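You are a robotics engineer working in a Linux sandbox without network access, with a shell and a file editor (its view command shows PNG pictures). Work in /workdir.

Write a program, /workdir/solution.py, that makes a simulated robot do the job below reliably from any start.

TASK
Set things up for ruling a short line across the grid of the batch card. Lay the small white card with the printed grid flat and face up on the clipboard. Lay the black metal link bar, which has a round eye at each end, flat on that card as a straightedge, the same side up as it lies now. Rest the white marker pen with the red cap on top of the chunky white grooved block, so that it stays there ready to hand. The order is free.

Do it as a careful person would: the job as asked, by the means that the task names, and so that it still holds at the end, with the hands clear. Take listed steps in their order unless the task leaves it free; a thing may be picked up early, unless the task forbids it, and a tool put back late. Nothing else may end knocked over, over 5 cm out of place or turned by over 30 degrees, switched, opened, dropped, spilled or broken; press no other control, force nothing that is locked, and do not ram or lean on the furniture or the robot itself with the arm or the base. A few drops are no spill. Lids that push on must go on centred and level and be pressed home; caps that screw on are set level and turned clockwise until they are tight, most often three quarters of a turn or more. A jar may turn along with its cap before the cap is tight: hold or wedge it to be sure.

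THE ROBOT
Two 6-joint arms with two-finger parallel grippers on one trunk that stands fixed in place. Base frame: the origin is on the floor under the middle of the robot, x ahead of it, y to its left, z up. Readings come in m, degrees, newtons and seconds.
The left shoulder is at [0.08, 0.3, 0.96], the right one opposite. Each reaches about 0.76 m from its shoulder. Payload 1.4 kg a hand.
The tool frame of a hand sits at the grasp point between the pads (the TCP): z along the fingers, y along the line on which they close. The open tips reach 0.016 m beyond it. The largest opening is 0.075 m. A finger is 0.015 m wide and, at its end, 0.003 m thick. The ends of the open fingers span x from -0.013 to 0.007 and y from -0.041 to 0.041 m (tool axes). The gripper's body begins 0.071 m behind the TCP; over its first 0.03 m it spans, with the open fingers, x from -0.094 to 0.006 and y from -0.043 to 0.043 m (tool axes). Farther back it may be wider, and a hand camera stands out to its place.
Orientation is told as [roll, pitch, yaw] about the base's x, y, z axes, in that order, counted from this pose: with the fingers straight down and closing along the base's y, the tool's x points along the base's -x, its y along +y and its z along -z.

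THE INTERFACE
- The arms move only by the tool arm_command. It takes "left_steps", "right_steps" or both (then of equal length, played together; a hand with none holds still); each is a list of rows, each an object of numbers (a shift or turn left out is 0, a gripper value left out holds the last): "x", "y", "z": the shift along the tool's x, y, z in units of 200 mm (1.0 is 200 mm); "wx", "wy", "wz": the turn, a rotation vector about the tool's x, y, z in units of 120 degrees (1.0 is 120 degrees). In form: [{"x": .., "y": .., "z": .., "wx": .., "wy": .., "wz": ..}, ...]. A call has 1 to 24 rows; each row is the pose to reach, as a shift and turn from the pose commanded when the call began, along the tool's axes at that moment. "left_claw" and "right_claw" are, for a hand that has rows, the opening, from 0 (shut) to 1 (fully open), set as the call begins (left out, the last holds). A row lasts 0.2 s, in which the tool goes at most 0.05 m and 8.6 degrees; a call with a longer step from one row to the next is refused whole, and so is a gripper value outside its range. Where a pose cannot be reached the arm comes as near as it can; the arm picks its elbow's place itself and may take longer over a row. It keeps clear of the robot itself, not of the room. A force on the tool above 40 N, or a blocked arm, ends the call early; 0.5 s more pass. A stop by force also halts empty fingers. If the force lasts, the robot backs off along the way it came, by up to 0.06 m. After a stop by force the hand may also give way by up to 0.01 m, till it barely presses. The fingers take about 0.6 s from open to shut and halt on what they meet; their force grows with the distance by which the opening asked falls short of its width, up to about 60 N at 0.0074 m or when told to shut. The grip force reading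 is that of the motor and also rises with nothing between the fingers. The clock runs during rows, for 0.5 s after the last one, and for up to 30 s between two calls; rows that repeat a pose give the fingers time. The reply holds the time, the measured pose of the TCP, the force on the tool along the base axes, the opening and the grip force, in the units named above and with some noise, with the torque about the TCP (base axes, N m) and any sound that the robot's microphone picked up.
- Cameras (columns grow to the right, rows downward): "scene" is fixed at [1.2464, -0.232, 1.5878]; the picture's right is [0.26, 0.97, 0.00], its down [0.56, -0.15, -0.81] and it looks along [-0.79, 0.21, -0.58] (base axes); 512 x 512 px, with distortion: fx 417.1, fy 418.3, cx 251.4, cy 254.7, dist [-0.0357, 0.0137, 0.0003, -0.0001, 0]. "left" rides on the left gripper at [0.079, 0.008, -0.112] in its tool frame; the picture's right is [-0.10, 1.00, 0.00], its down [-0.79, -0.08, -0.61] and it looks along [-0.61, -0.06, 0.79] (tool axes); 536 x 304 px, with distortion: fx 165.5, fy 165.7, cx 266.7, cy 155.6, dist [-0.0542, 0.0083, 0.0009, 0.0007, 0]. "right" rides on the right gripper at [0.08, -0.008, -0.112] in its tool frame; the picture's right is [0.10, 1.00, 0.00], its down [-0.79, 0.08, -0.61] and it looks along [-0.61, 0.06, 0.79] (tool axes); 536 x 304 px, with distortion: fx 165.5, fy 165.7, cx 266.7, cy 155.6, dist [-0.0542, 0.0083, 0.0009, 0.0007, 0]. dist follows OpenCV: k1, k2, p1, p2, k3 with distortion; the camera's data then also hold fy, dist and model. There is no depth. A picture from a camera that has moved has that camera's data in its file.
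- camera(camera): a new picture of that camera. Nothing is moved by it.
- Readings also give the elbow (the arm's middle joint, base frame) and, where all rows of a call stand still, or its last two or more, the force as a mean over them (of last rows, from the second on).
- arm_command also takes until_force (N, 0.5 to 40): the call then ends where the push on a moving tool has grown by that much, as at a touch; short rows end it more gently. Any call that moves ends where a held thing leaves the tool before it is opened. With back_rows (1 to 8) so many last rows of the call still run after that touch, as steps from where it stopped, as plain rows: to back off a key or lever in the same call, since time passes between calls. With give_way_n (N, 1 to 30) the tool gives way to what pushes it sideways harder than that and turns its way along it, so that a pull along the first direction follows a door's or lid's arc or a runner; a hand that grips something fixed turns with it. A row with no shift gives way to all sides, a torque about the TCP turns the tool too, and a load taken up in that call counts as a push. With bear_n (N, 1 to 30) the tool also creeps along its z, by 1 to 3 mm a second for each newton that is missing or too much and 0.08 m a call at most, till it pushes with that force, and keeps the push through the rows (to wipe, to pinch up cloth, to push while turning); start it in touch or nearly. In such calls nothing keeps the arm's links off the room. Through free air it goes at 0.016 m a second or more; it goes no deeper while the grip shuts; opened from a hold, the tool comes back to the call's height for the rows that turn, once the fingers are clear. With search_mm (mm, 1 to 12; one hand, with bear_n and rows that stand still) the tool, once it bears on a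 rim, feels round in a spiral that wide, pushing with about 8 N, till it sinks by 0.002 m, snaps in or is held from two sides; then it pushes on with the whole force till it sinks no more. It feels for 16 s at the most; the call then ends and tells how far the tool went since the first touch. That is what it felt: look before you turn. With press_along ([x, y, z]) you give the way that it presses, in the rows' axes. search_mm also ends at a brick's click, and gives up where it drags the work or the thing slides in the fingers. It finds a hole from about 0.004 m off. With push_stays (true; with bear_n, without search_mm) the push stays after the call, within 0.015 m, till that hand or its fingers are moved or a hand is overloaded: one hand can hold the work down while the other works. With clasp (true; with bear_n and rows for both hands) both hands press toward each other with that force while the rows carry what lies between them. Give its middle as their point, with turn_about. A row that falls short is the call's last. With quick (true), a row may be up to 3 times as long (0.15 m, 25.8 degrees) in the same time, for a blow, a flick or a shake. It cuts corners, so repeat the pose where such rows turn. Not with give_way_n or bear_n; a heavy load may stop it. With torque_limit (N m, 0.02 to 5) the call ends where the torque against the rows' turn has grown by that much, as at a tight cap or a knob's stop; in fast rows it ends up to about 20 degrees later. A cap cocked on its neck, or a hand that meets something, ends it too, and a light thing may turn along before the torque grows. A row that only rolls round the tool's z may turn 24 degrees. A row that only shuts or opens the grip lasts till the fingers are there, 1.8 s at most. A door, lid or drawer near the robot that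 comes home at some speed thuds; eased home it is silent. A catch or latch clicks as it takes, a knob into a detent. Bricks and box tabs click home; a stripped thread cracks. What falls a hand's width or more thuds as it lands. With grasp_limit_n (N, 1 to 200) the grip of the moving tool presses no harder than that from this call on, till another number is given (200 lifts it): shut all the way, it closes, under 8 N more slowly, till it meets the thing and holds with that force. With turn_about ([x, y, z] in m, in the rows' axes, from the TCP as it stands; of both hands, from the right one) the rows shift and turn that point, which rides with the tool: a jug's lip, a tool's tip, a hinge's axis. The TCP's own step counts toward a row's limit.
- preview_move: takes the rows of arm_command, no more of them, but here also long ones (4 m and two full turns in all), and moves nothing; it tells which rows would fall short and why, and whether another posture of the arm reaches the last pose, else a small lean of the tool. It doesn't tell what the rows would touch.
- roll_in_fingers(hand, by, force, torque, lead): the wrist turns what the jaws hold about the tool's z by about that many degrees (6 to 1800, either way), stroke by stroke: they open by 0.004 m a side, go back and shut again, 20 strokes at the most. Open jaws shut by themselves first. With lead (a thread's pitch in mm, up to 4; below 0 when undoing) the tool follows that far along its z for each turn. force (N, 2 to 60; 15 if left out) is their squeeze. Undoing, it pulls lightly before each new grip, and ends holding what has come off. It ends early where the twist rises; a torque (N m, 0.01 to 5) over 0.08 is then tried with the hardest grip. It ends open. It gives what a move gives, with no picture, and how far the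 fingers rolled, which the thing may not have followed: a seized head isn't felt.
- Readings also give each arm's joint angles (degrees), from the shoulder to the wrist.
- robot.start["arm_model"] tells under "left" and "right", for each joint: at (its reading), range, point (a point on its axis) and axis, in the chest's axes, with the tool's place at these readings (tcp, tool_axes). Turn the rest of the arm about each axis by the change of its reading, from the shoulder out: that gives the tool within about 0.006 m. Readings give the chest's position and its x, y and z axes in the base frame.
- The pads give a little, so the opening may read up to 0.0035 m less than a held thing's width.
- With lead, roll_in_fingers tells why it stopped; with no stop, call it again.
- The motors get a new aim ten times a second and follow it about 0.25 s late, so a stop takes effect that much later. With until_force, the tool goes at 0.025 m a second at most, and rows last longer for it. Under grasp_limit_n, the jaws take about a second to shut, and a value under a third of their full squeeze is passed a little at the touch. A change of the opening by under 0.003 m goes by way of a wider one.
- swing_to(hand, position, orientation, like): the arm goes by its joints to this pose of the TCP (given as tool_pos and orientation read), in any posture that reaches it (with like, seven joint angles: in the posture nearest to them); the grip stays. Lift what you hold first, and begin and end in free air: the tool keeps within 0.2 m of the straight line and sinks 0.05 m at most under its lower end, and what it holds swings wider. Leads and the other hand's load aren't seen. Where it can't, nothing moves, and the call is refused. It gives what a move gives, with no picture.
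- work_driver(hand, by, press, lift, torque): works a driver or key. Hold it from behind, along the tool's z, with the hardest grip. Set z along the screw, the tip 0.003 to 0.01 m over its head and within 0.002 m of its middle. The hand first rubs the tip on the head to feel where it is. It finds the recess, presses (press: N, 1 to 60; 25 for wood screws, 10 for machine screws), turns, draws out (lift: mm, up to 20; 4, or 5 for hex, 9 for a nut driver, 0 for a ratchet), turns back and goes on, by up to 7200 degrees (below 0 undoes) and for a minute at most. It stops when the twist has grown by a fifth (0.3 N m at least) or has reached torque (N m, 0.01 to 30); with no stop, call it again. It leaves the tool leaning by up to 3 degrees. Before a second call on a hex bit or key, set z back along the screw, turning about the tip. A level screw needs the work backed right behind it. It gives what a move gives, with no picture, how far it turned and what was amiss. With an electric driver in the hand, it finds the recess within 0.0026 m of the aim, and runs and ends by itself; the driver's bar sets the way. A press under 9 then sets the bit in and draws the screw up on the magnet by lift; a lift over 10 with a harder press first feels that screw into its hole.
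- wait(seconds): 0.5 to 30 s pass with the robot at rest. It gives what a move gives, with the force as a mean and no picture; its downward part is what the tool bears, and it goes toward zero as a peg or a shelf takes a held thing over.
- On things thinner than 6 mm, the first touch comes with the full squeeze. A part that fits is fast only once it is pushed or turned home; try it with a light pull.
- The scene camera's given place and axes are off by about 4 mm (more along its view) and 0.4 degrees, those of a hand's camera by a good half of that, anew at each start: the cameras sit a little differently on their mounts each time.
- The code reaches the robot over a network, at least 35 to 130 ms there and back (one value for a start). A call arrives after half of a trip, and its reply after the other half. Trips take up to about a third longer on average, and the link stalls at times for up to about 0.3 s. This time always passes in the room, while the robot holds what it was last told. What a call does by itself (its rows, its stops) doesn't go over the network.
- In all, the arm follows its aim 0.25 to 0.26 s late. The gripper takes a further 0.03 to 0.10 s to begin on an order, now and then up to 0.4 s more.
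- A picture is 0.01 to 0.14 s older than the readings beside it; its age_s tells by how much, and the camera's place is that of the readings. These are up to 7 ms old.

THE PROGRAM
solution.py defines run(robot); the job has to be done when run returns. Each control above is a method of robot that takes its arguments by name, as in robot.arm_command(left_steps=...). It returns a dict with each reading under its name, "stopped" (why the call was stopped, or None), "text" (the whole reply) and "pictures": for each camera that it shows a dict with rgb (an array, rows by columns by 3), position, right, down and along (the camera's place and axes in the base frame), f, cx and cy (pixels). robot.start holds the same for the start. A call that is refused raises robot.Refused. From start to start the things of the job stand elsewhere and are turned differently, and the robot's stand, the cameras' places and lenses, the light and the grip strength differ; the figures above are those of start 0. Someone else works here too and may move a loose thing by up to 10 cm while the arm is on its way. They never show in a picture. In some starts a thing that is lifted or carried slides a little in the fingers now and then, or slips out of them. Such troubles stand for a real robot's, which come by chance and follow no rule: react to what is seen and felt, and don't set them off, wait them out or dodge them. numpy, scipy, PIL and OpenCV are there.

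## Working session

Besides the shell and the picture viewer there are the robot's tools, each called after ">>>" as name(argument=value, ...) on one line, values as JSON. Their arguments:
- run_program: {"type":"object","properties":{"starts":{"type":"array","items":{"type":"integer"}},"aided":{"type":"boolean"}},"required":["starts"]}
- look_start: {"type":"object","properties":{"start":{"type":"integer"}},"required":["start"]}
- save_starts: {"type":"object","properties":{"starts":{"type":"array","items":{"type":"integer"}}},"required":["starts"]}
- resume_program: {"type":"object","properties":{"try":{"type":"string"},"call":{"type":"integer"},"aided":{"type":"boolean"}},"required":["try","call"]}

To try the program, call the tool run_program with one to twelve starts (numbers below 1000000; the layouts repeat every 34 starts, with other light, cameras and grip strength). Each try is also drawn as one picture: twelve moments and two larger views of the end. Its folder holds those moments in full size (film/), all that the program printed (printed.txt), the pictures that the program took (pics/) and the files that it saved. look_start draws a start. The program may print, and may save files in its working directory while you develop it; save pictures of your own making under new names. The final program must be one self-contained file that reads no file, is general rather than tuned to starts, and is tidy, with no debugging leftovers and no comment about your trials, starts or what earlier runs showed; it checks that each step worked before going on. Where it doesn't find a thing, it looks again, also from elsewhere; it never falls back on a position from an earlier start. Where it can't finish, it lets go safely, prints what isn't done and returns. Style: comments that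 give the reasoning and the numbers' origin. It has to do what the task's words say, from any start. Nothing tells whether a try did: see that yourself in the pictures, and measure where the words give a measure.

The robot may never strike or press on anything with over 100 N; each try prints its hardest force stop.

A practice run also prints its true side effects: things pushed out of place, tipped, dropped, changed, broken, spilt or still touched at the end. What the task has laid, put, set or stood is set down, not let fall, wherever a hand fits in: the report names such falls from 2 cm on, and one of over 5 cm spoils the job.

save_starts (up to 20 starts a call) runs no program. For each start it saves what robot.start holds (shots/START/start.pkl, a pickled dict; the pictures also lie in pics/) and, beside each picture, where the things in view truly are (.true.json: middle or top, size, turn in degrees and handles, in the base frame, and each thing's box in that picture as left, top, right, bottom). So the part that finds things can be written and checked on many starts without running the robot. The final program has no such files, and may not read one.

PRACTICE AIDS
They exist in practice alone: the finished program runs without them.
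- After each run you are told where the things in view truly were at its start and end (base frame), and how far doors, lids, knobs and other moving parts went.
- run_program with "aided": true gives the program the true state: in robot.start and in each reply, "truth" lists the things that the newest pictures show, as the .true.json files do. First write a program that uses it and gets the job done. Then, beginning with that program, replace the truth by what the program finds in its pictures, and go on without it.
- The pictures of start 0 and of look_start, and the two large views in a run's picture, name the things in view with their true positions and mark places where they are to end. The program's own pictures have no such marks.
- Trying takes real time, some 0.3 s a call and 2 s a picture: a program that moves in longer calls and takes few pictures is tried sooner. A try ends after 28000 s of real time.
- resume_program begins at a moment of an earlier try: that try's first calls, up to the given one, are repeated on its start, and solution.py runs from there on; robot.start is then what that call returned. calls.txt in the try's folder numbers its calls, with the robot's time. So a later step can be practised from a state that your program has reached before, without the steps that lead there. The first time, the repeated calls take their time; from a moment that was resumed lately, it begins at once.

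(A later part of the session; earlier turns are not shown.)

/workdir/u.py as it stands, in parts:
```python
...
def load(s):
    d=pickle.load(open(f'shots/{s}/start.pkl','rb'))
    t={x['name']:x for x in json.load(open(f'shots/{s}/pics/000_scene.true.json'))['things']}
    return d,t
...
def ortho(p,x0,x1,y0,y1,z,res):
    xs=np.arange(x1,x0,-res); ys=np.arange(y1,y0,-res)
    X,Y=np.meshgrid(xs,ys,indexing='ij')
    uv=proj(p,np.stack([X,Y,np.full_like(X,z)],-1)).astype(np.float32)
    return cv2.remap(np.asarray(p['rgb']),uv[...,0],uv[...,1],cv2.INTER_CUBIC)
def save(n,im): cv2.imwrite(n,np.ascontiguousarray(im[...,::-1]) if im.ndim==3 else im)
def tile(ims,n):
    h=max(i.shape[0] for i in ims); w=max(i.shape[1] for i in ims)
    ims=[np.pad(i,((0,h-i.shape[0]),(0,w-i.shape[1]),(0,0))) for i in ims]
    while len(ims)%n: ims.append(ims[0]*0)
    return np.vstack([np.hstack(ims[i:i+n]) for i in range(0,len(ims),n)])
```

View /workdir/v/a.png

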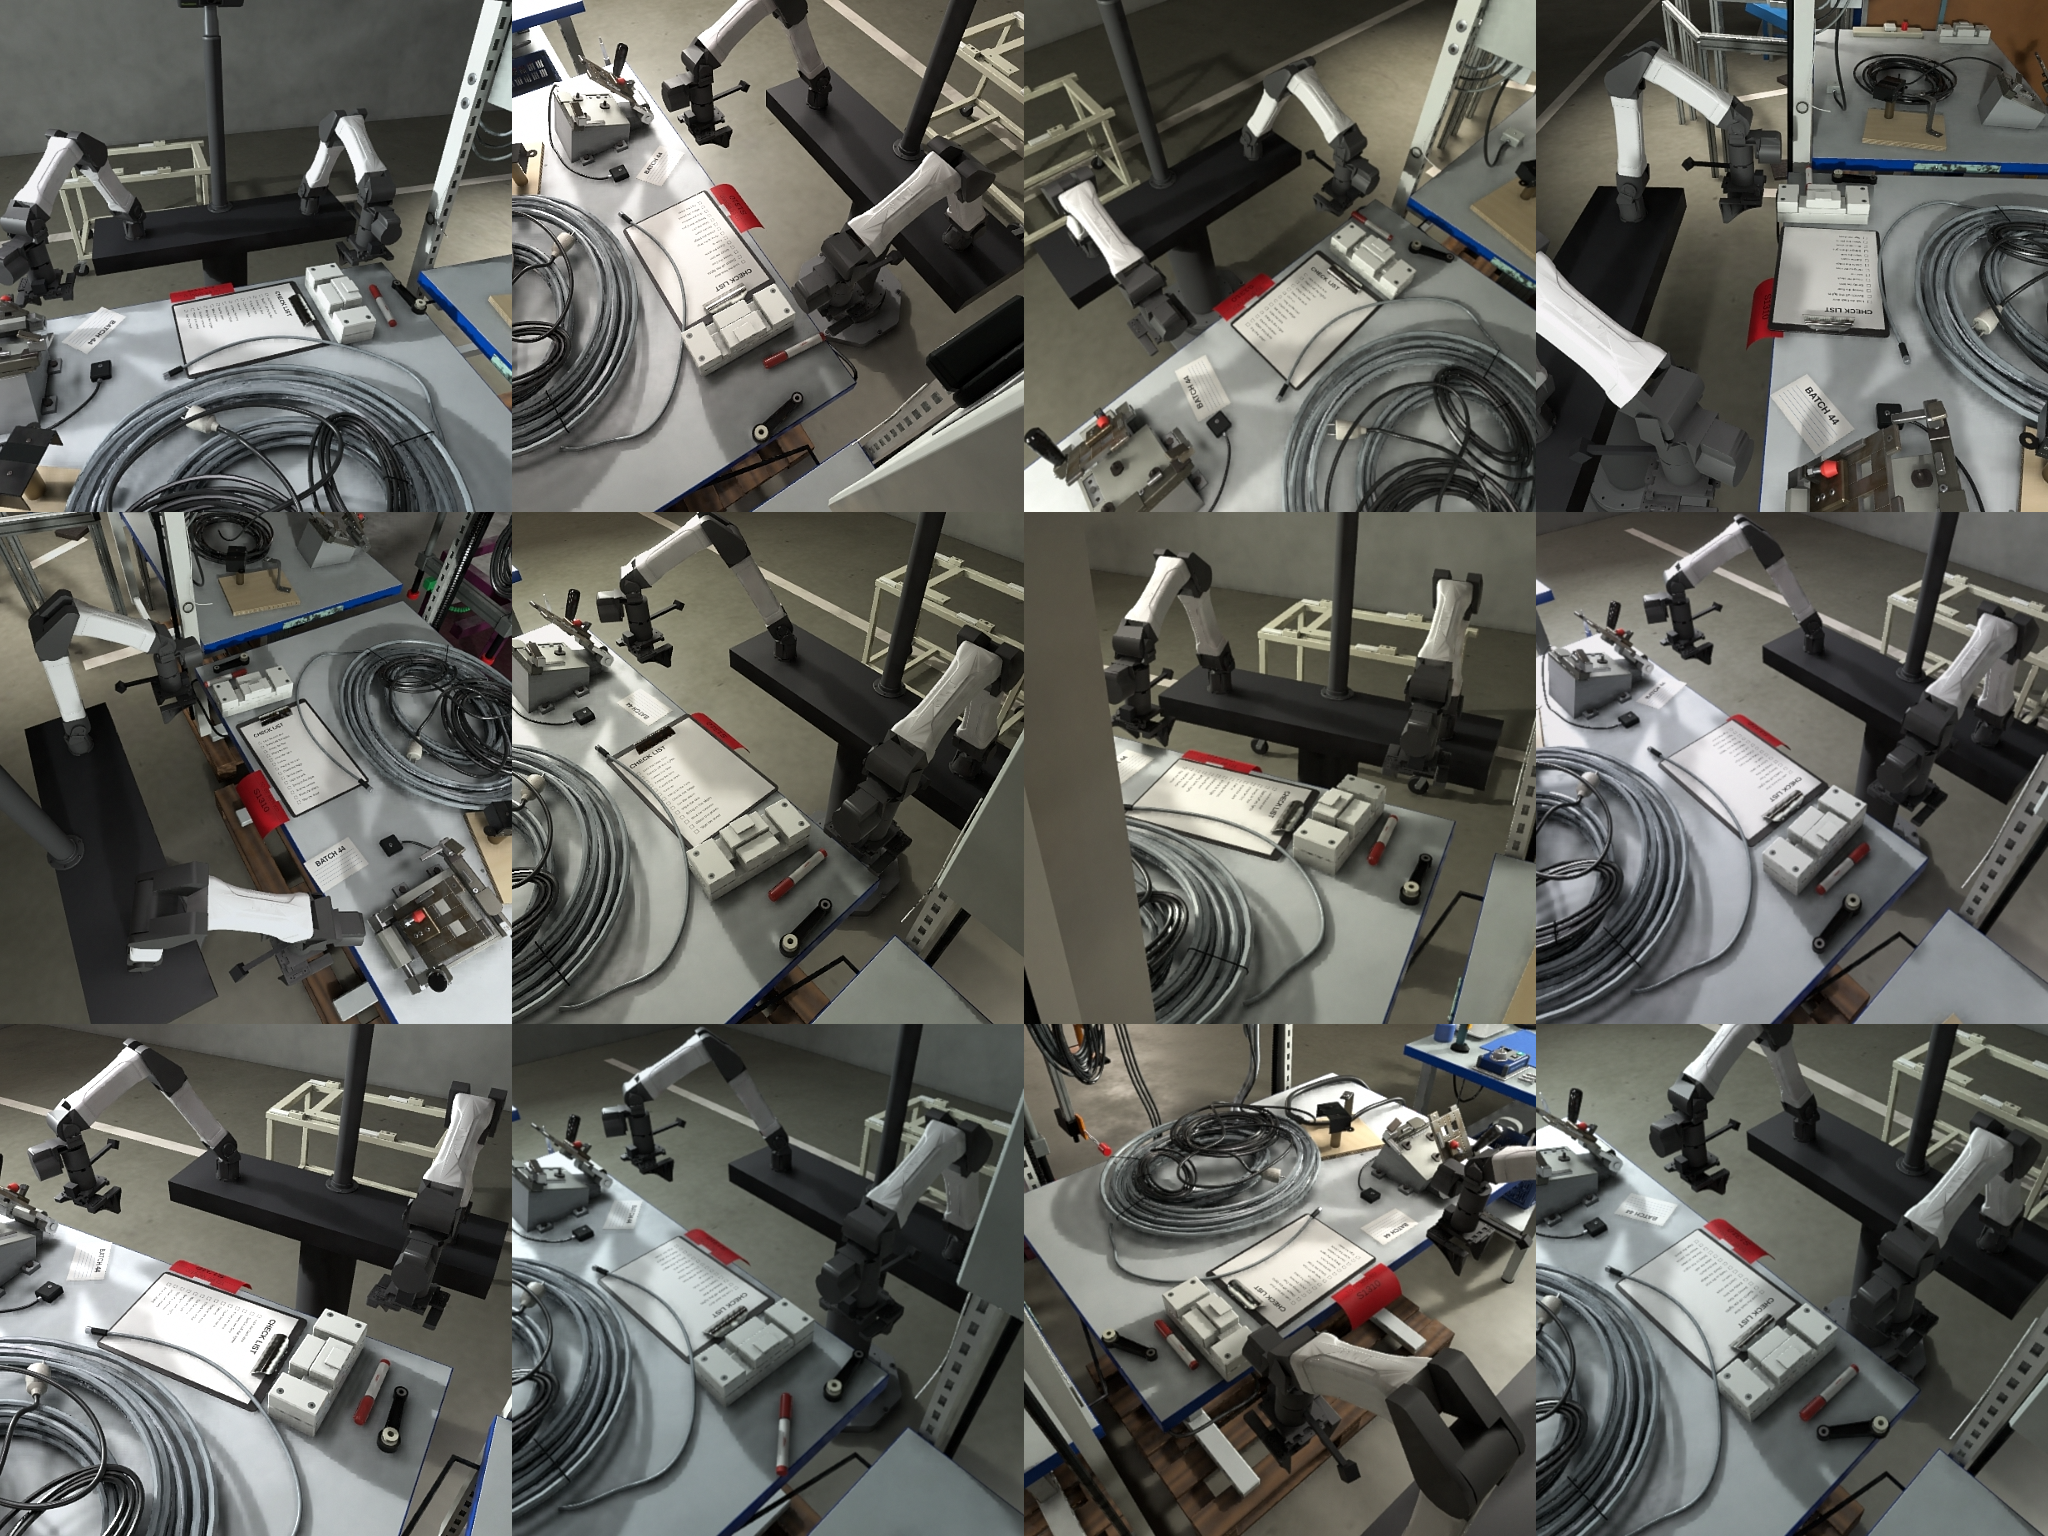

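View /workdir/v/b.png

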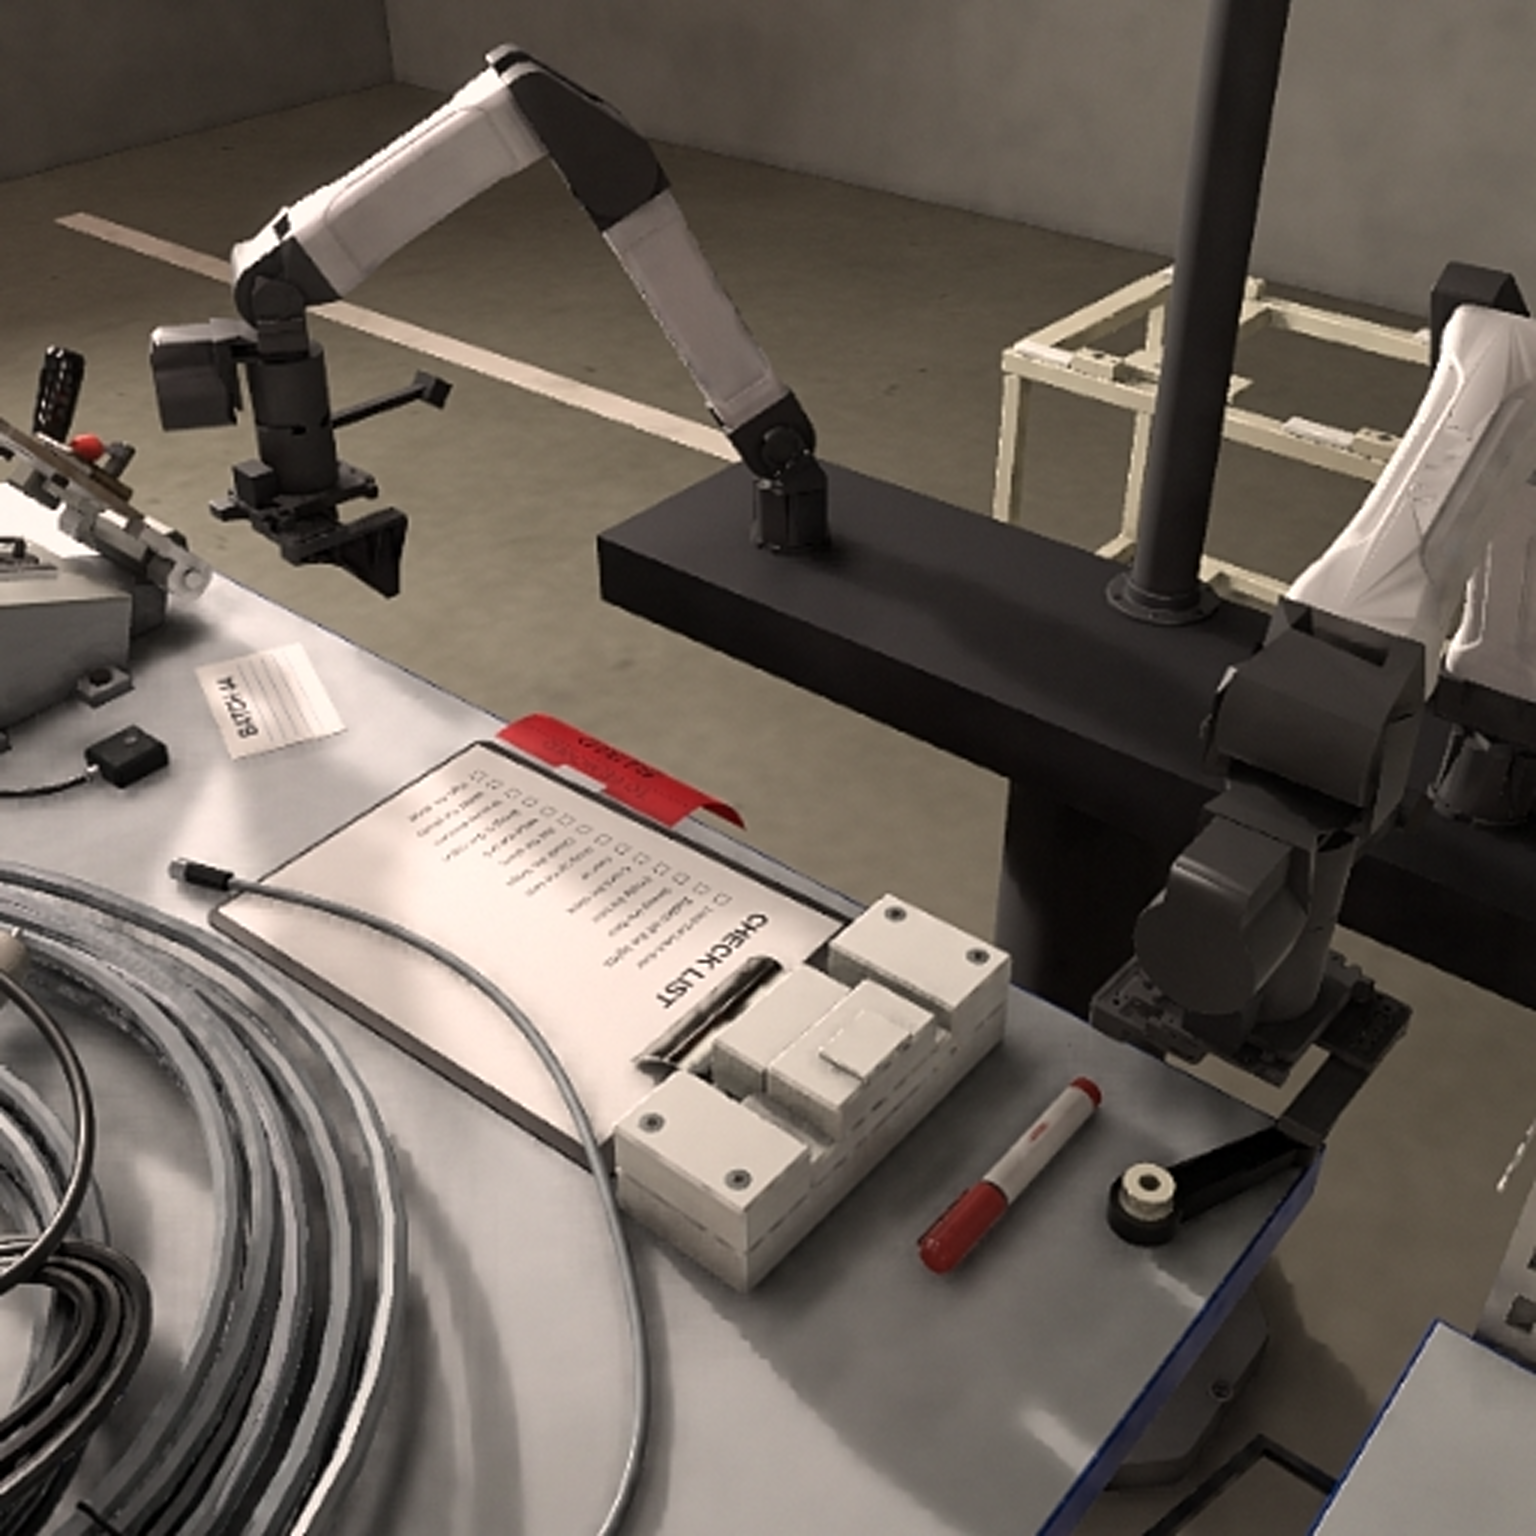

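View /workdir/v/c.png

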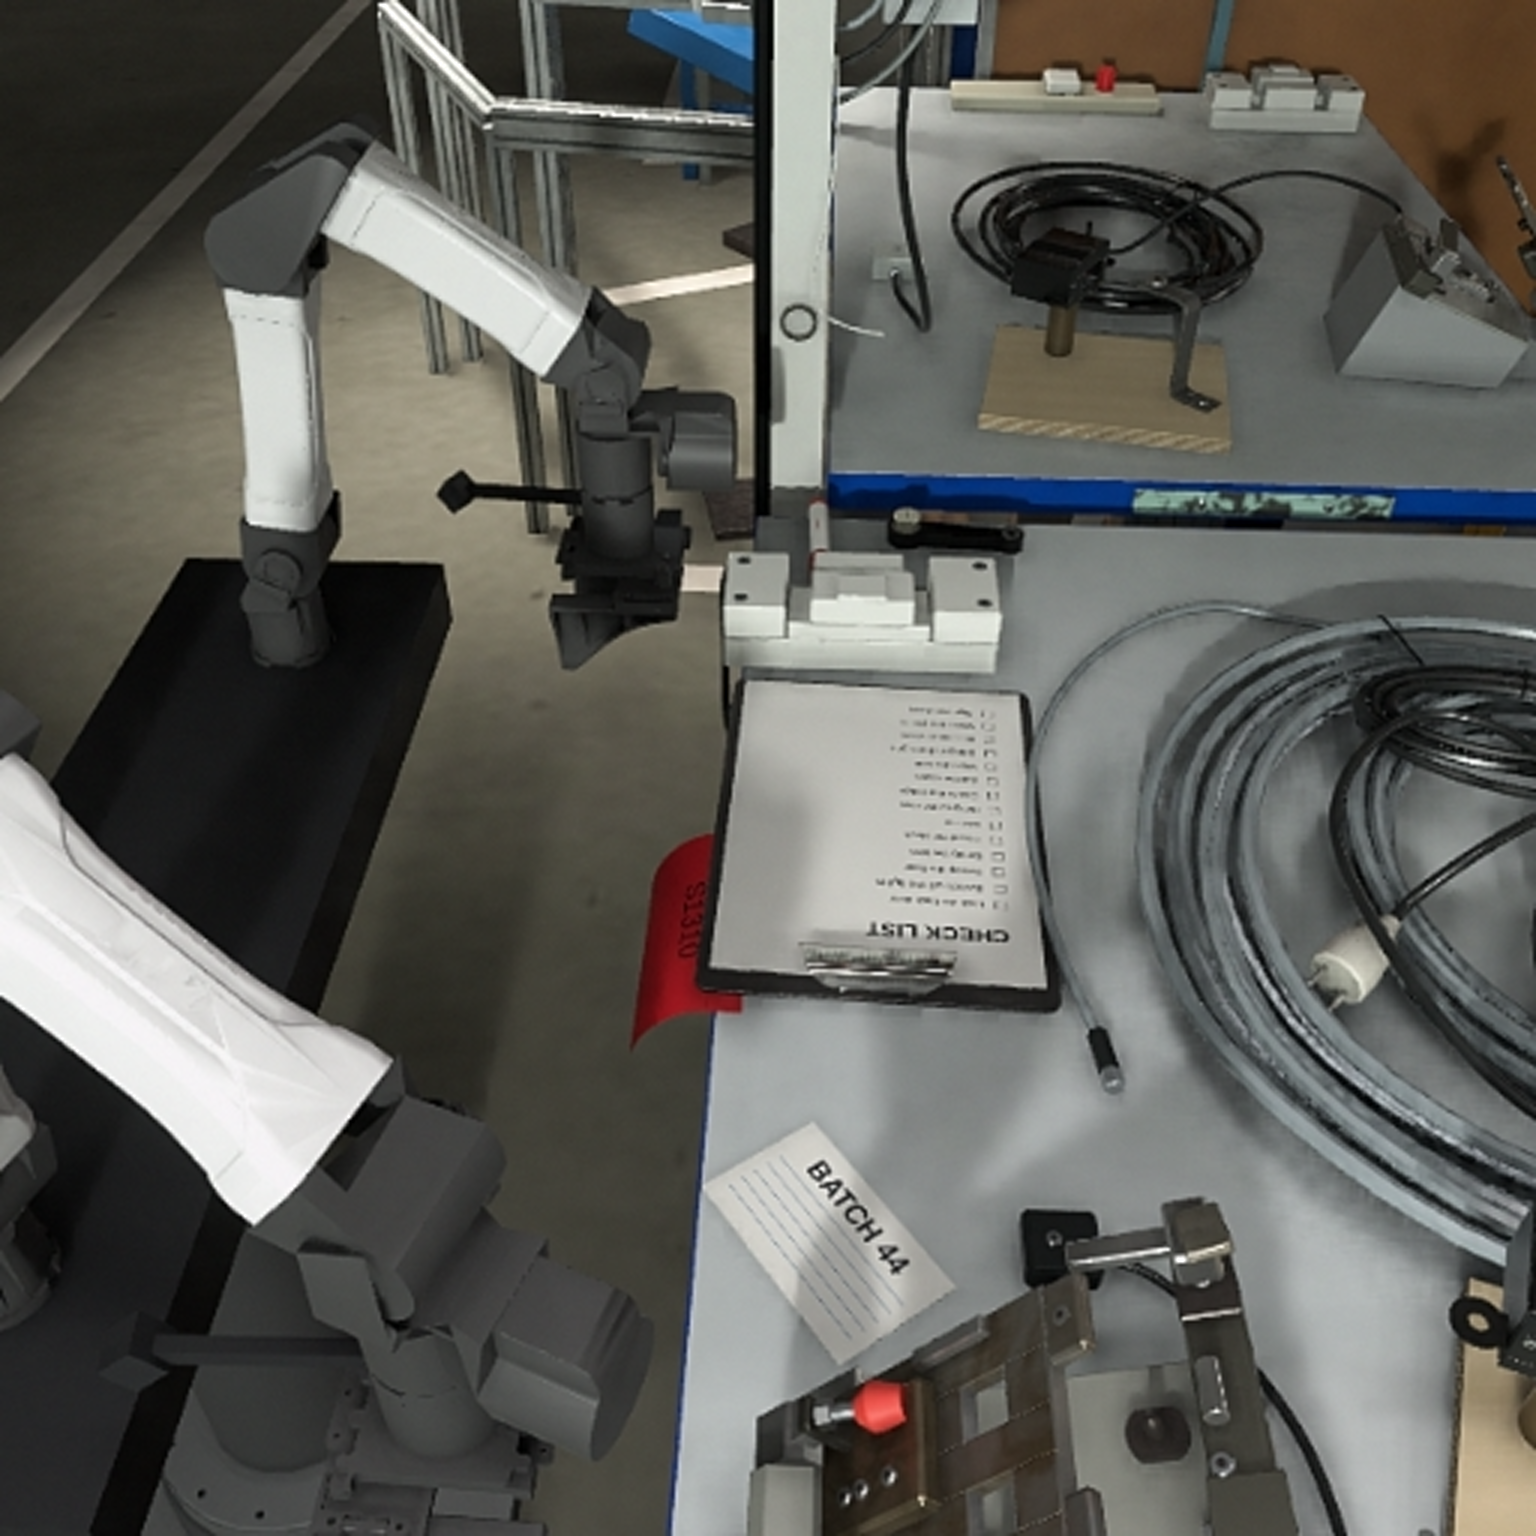

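```bash
cd /workdir; python3 -c "
from u import *
for n,r in (('a',range(0,12)),('b',range(12,24)),('c',range(24,36))):
  ims=[]
  for s in r:
    im=ortho(load(s)[0]['pictures']['scene'],0.35,0.95,-0.7,0.6,0.9,0.002).copy()
    cv2.putText(im,str(s),(5,25),0,0.8,(255,255,0),2); ims.append(im)
  save(f'v/{n}.png',tile(ims,3))
for s in range(34):
  d,t=load(s); print(s,[(k,v['centre']) for k,v in t.items() if k not in('index card','clipboard','link arm','marker pen','white nest block','black link arm bush','sensor lead','thin grey lead','round sensor connector')])
for k in ('index card','clipboard','link arm','marker pen','white nest block'):
  print(k,set(tuple(load(s)[1][k]['size']) for s in range(40)))
"
```

```text
0 [('near fixture clamp', [0.537, -0.587, 1.013]), ('near fixture swing stop', [0.67, -0.463, 1.043]), ('red tag', [0.443, -0.145, 0.879])]
1 [('red tag', [0.493, -0.045, 0.879]), ('near fixture clamp', [0.587, -0.487, 1.013]), ('near fixture swing stop', [0.72, -0.363, 1.043])]
2 [('red tag', [0.493, -0.095, 0.879]), ('near fixture clamp', [0.587, -0.537, 1.013]), ('near fixture swing stop', [0.72, -0.413, 1.043])]
3 [('near fixture clamp', [0.537, -0.487, 1.013]), ('red tag', [0.443, -0.045, 0.879]), ('near fixture swing stop', [0.67, -0.363, 1.043]), ('purple nutrunner bit', [0.496, -0.8, 0.889])]
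4 [('near fixture clamp', [0.537, -0.537, 1.013]), ('red tag', [0.443, -0.095, 0.879]), ('near fixture swing stop', [0.67, -0.413, 1.043])]
5 [('near fixture clamp', [0.537, -0.587, 1.013]), ('near fixture swing stop', [0.67, -0.463, 1.043]), ('red tag', [0.443, -0.145, 0.879]), ('purple nutrunner bit', [0.496, -0.9, 0.889])]
6 [('red tag', [0.443, -0.095, 0.879]), ('near fixture clamp', [0.537, -0.537, 1.013])]
7 [('near fixture clamp', [0.587, -0.537, 1.013]), ('near fixture swing stop', [0.72, -0.413, 1.043]), ('red tag', [0.493, -0.095, 0.879]), ('purple nutrunner bit', [0.546, -0.85, 0.889])]
8 [('near fixture clamp', [0.587, -0.537, 1.013]), ('near fixture swing stop', [0.72, -0.413, 1.043]), ('red tag', [0.493, -0.095, 0.879])]
9 [('near fixture clamp', [0.587, -0.537, 1.013]), ('near fixture swing stop', [0.72, -0.413, 1.043]), ('red tag', [0.493, -0.095, 0.879]), ('purple nutrunner bit', [0.546, -0.85, 0.889])]
10 [('red tag', [0.493, -0.045, 0.879]), ('near fixture clamp', [0.587, -0.487, 1.013]), ('near fixture swing stop', [0.72, -0.363, 1.043])]
11 [('red tag', [0.493, -0.095, 0.879]), ('near fixture clamp', [0.587, -0.537, 1.013]), ('near fixture swing stop', [0.72, -0.413, 1.043])]
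12 [('red tag', [0.493, -0.145, 0.879]), ('near fixture clamp', [0.587, -0.587, 1.013]), ('near fixture swing stop', [0.72, -0.463, 1.043])]
13 [('red tag', [0.493, -0.095, 0.879]), ('near fixture clamp', [0.587, -0.537, 1.013]), ('near fixture swing stop', [0.72, -0.413, 1.043])]
14 [('near fixture clamp', [0.587, -0.537, 1.013]), ('near fixture swing stop', [0.72, -0.413, 1.043]), ('purple nutrunner bit', [0.546, -0.85, 0.889]), ('red tag', [0.493, -0.095, 0.879])]
15 [('near fixture clamp', [0.537, -0.587, 1.013]), ('near fixture swing stop', [0.67, -0.463, 1.043]), ('red tag', [0.443, -0.145, 0.879])]
16 [('near fixture clamp', [0.537, -0.537, 1.013]), ('red tag', [0.443, -0.095, 0.879]), ('near fixture swing stop', [0.67, -0.413, 1.043])]
17 [('near fixture clamp', [0.587, -0.537, 1.013]), ('purple nutrunner bit', [0.546, -0.85, 0.889]), ('near fixture swing stop', [0.72, -0.413, 1.043]), ('red tag', [0.493, -0.095, 0.879])]
18 [('near fixture clamp', [0.587, -0.537, 1.013]), ('near fixture swing stop', [0.72, -0.413, 1.043]), ('red tag', [0.493, -0.095, 0.879]), ('purple nutrunner bit', [0.546, -0.85, 0.889])]
19 [('near fixture clamp', [0.587, -0.587, 1.013]), ('red tag', [0.493, -0.145, 0.879]), ('near fixture swing stop', [0.72, -0.463, 1.043]), ('purple nutrunner bit', [0.546, -0.9, 0.889])]
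20 [('red tag', [0.543, -0.095, 0.879]), ('near fixture clamp', [0.637, -0.537, 1.013]), ('near fixture swing stop', [0.77, -0.413, 1.043])]
21 [('red tag', [0.443, -0.045, 0.879]), ('near fixture clamp', [0.537, -0.487, 1.013]), ('near fixture swing stop', [0.67, -0.363, 1.043])]
22 [('red tag', [0.543, -0.095, 0.879]), ('near fixture clamp', [0.637, -0.537, 1.013]), ('near fixture swing stop', [0.77, -0.413, 1.043])]
23 [('red tag', [0.493, -0.095, 0.879]), ('near fixture clamp', [0.587, -0.537, 1.013]), ('near fixture swing stop', [0.72, -0.413, 1.043])]
24 [('red tag', [0.493, -0.045, 0.879]), ('near fixture clamp', [0.587, -0.487, 1.013]), ('near fixture swing stop', [0.72, -0.363, 1.043])]
25 [('near fixture clamp', [0.537, -0.487, 1.013]), ('red tag', [0.443, -0.045, 0.879]), ('near fixture swing stop', [0.67, -0.363, 1.043]), ('purple nutrunner bit', [0.496, -0.8, 0.889])]
26 [('red tag', [0.493, -0.095, 0.879]), ('near fixture clamp', [0.587, -0.537, 1.013]), ('near fixture swing stop', [0.72, -0.413, 1.043])]
27 [('near fixture clamp', [0.587, -0.537, 1.013]), ('near fixture swing stop', [0.72, -0.413, 1.043]), ('purple nutrunner bit', [0.546, -0.85, 0.889]), ('red tag', [0.493, -0.095, 0.879])]
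28 [('near fixture clamp', [0.537, -0.587, 1.013]), ('near fixture swing stop', [0.67, -0.463, 1.043]), ('red tag', [0.443, -0.145, 0.879])]
29 [('red tag', [0.493, -0.145, 0.879]), ('near fixture clamp', [0.587, -0.587, 1.013])]
30 [('red tag', [0.543, -0.045, 0.879]), ('near fixture clamp', [0.637, -0.487, 1.013]), ('near fixture swing stop', [0.77, -0.363, 1.043])]
31 [('near fixture clamp', [0.537, -0.587, 1.013]), ('near fixture swing stop', [0.67, -0.463, 1.043]), ('red tag', [0.443, -0.145, 0.879]), ('purple nutrunner bit', [0.496, -0.9, 0.889])]
32 [('red tag', [0.493, -0.095, 0.879]), ('near fixture clamp', [0.587, -0.537, 1.013]), ('near fixture swing stop', [0.72, -0.413, 1.043])]
33 [('red tag', [0.543, -0.095, 0.879]), ('near fixture clamp', [0.637, -0.537, 1.013]), ('near fixture swing stop', [0.77, -0.413, 1.043])]
index card {(0.127, 0.076, 0.002)}
clipboard {(0.228, 0.32, 0.018)}
link arm {(0.119, 0.032, 0.014)}
marker pen {(0.135, 0.02, 0.018)}
white nest block {(0.214, 0.08, 0.071)}
```

View /workdir/v/a.png

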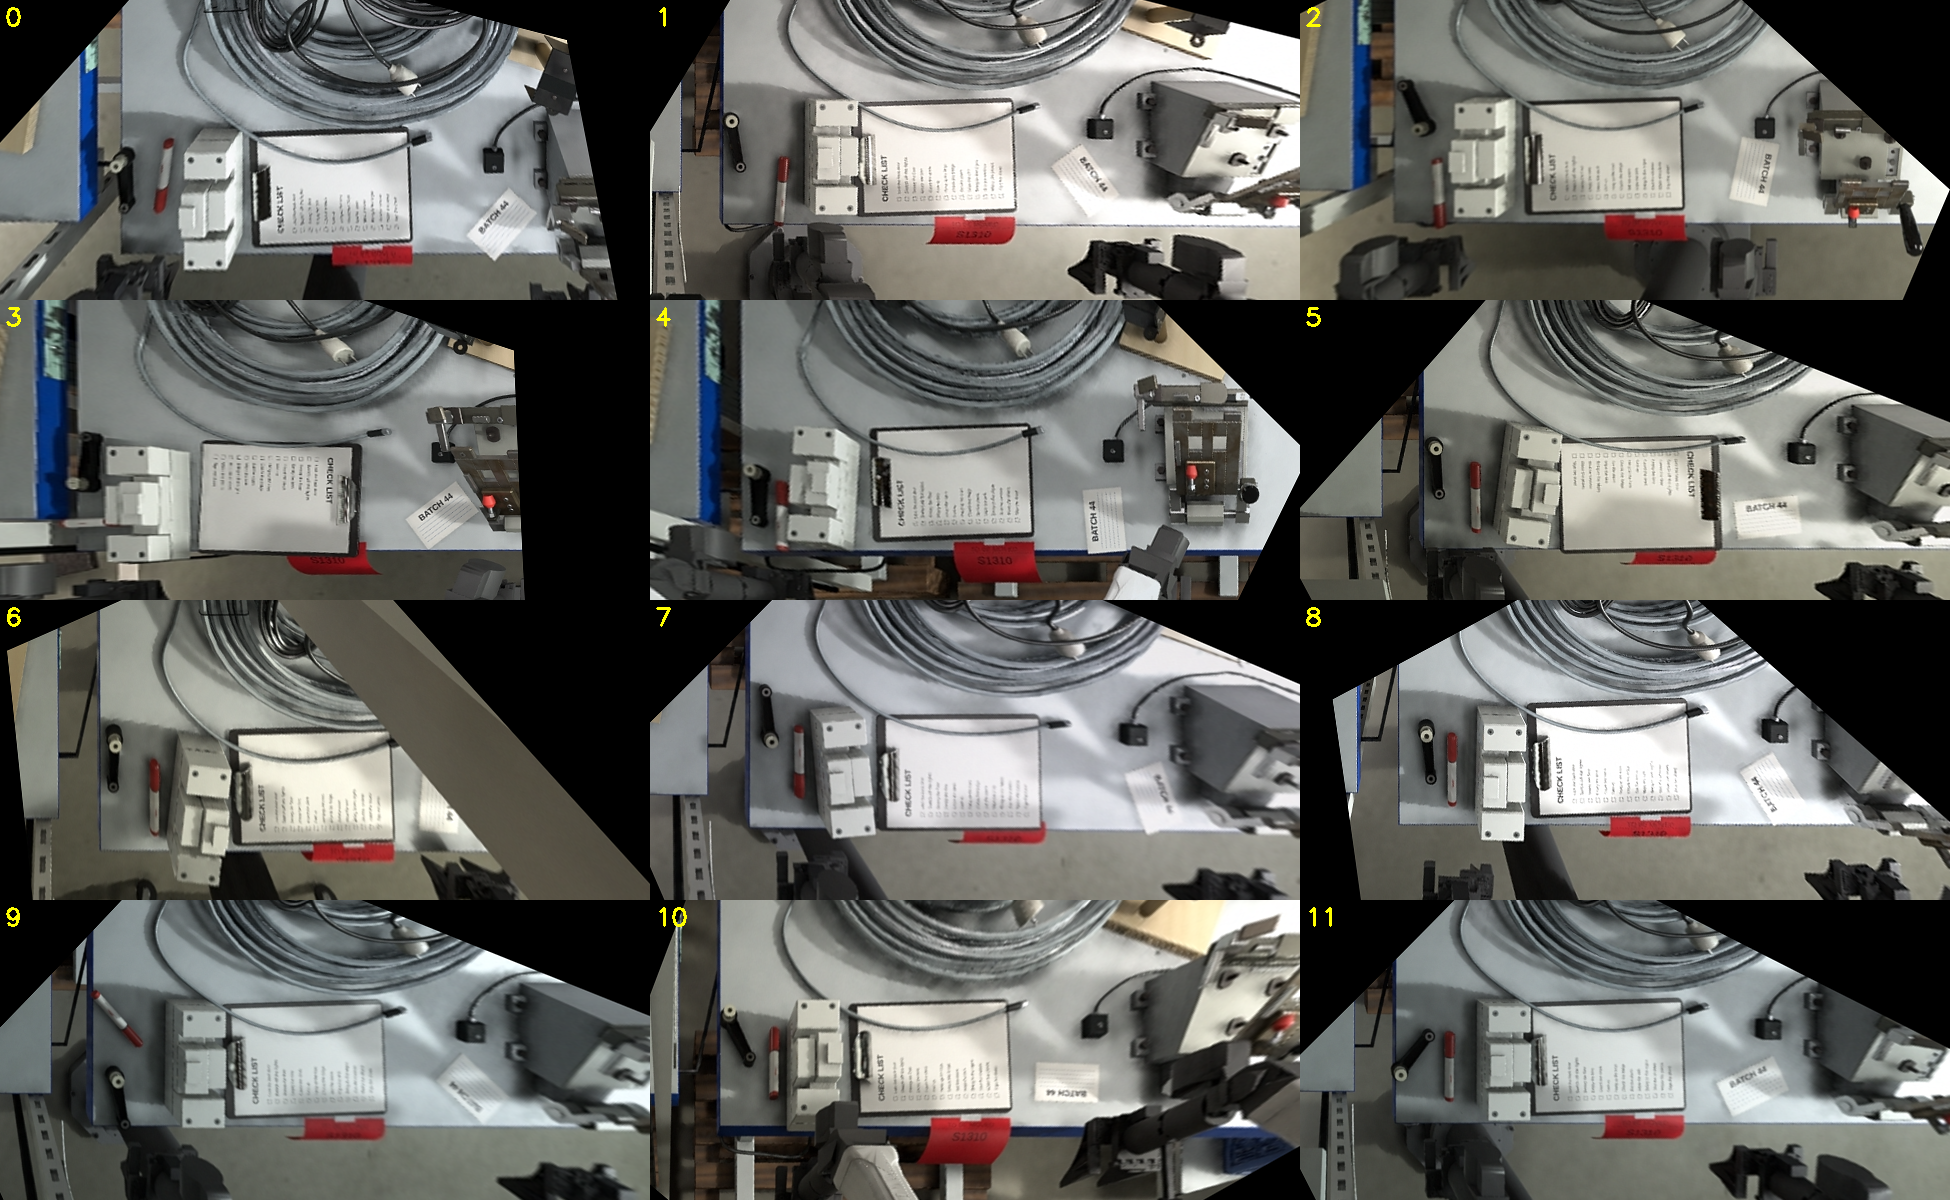

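View /workdir/v/b.png

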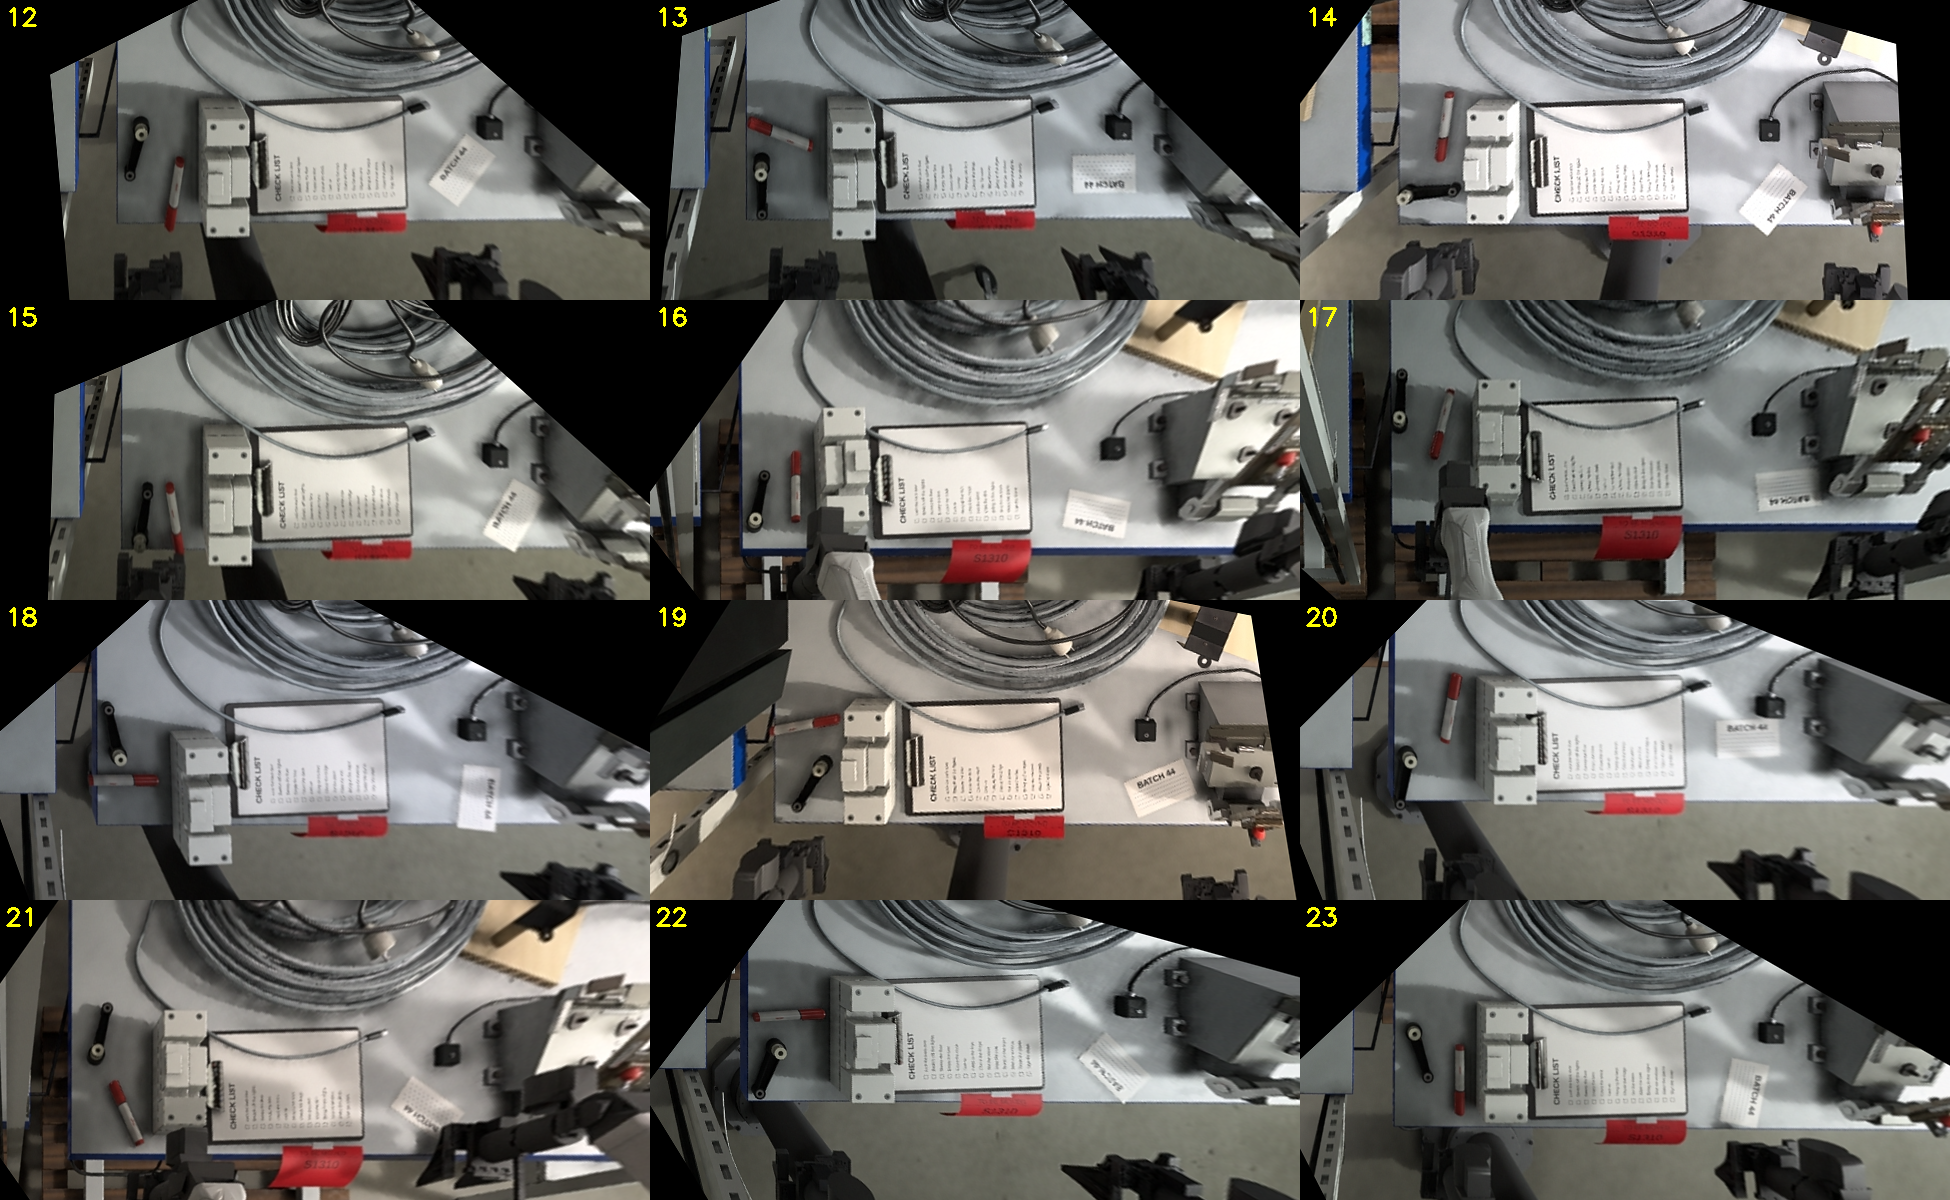

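View /workdir/v/c.png

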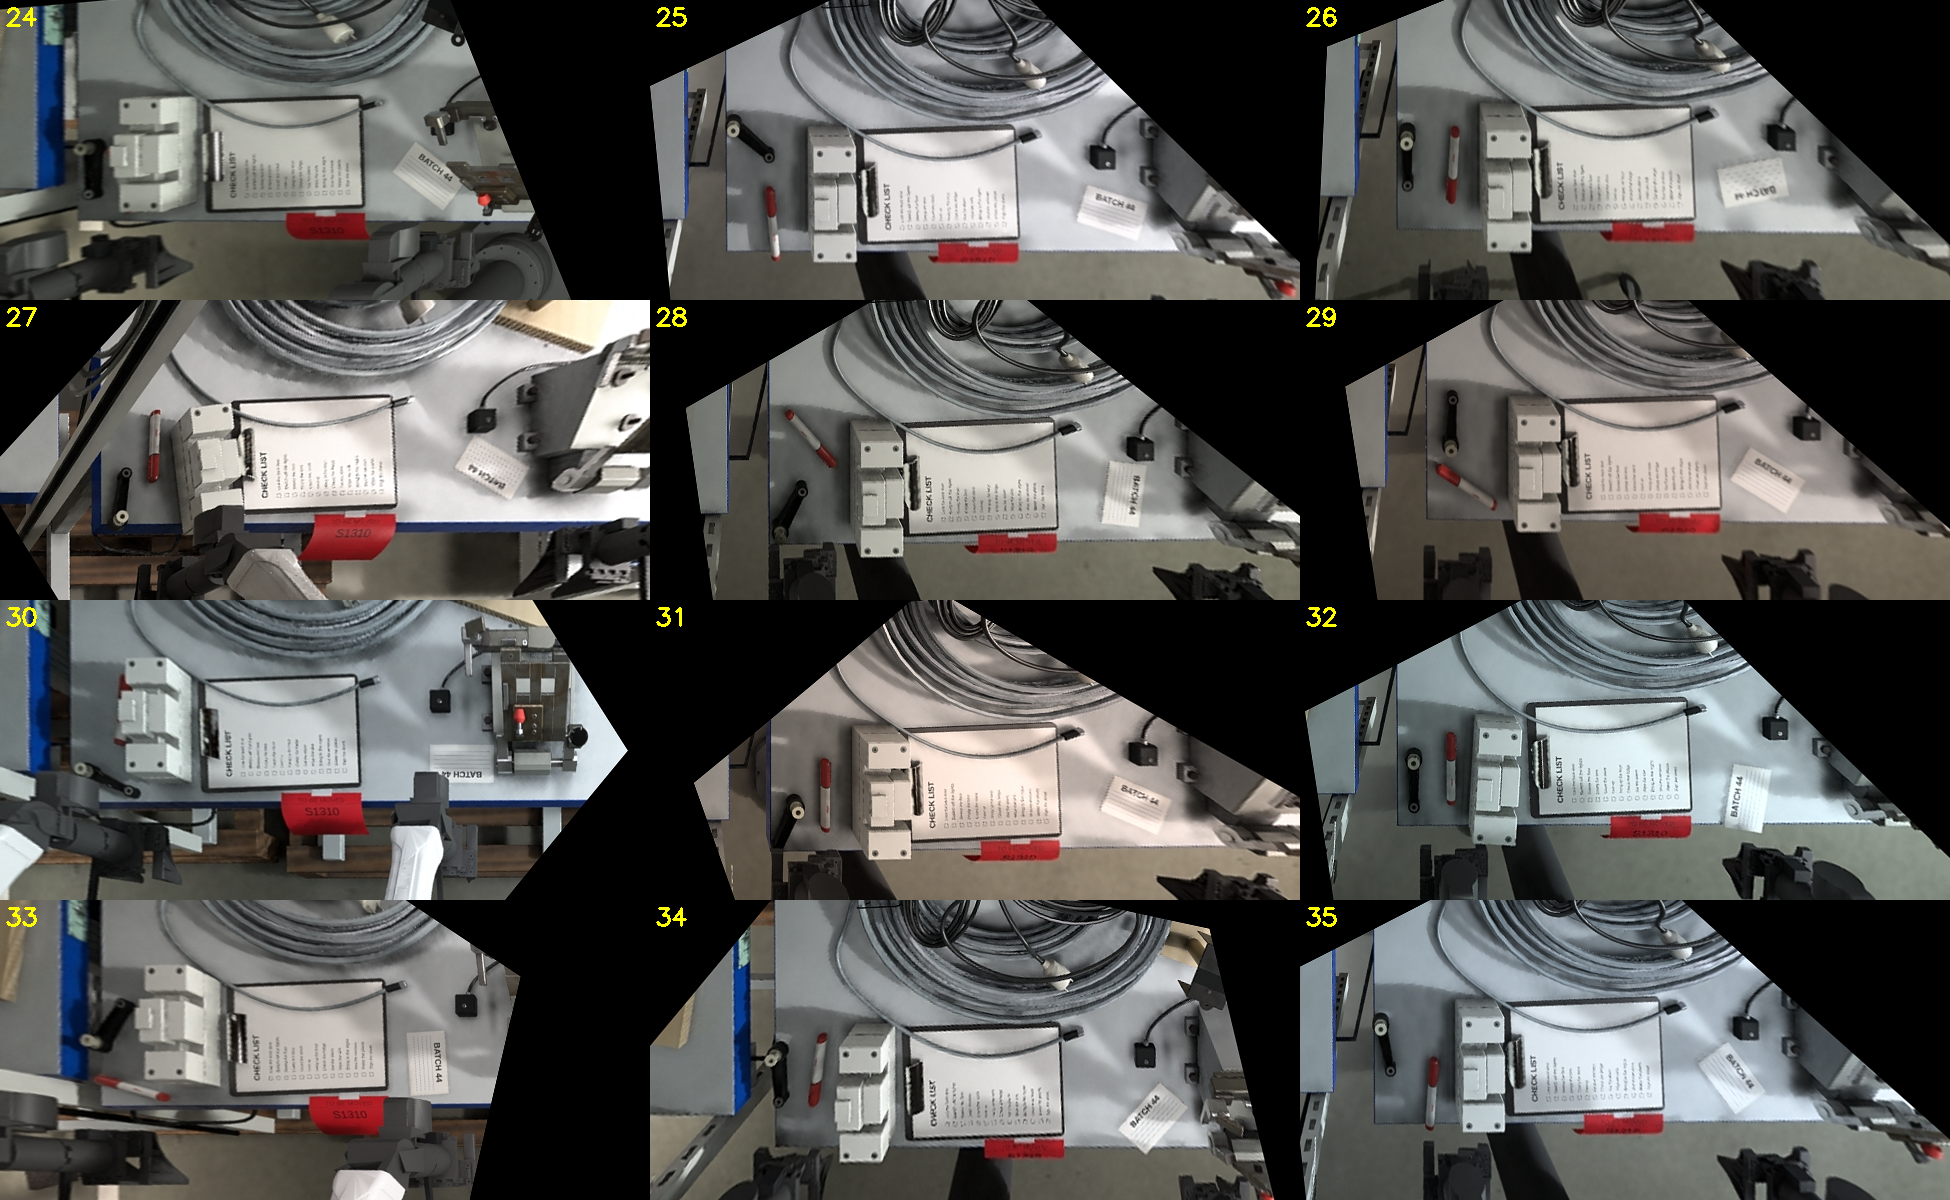

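```bash
cd /workdir; cat > solution.py <<'E'
import numpy as np, pickle, os, time
def run(robot):
    print(os.getcwd(), os.listdir('.'), os.path.exists('/workdir/u.py'), dir(robot))
    print(robot.start.get('truth'))
    log=[]
    def do(n,**k):
        t=time.time()
        try: r=getattr(robot,n)(**k)
        except robot.Refused as e:
            print('REFUSED',n,e); return
        print('>>',n,k if len(str(k))<200 else '',list(r.get('pictures',{})),round(time.time()-t,2))
        print('\n'.join(l for l in r['text'].split('\n') if not l.startswith(('chest','right_'))))
        log.append((n,k,r)); return r
    do('preview_move',left_steps=[{'z':-0.5},{'x':-3,'z':-0.5}])
    r=do('arm_command',left_steps=[{'z':-0.2*i} for i in range(1,6)],right_steps=[{'z':-0.2*i} for i in range(1,6)])
    print(r.keys())
    for p,o in (([0.5,0.2,1.08],[0,-20,0]),([0.55,0.15,1.03],[0,-30,-10]),([0.5,0.2,1.03],[-15,0,-90]),([0.5,0.1,1.0],[25,0,60]),([0.55,0.3,0.97],[0,-30,0])):
        do('swing_to',hand='left',position=p,orientation=o)
        do('camera',camera='left')
    do('swing_to',hand='right',position=[0.4,-0.3,1.06],orientation=[0,0,0])
    do('camera',camera='right')
    do('swing_to',hand='right',position=[0.47,-0.33,0.99],orientation=[0,-5,0])
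    do('camera',camera='right')
    do('camera',camera='scene')
    pickle.dump(log,open('log.pkl','wb'))
E
```

```text
(no output)
```

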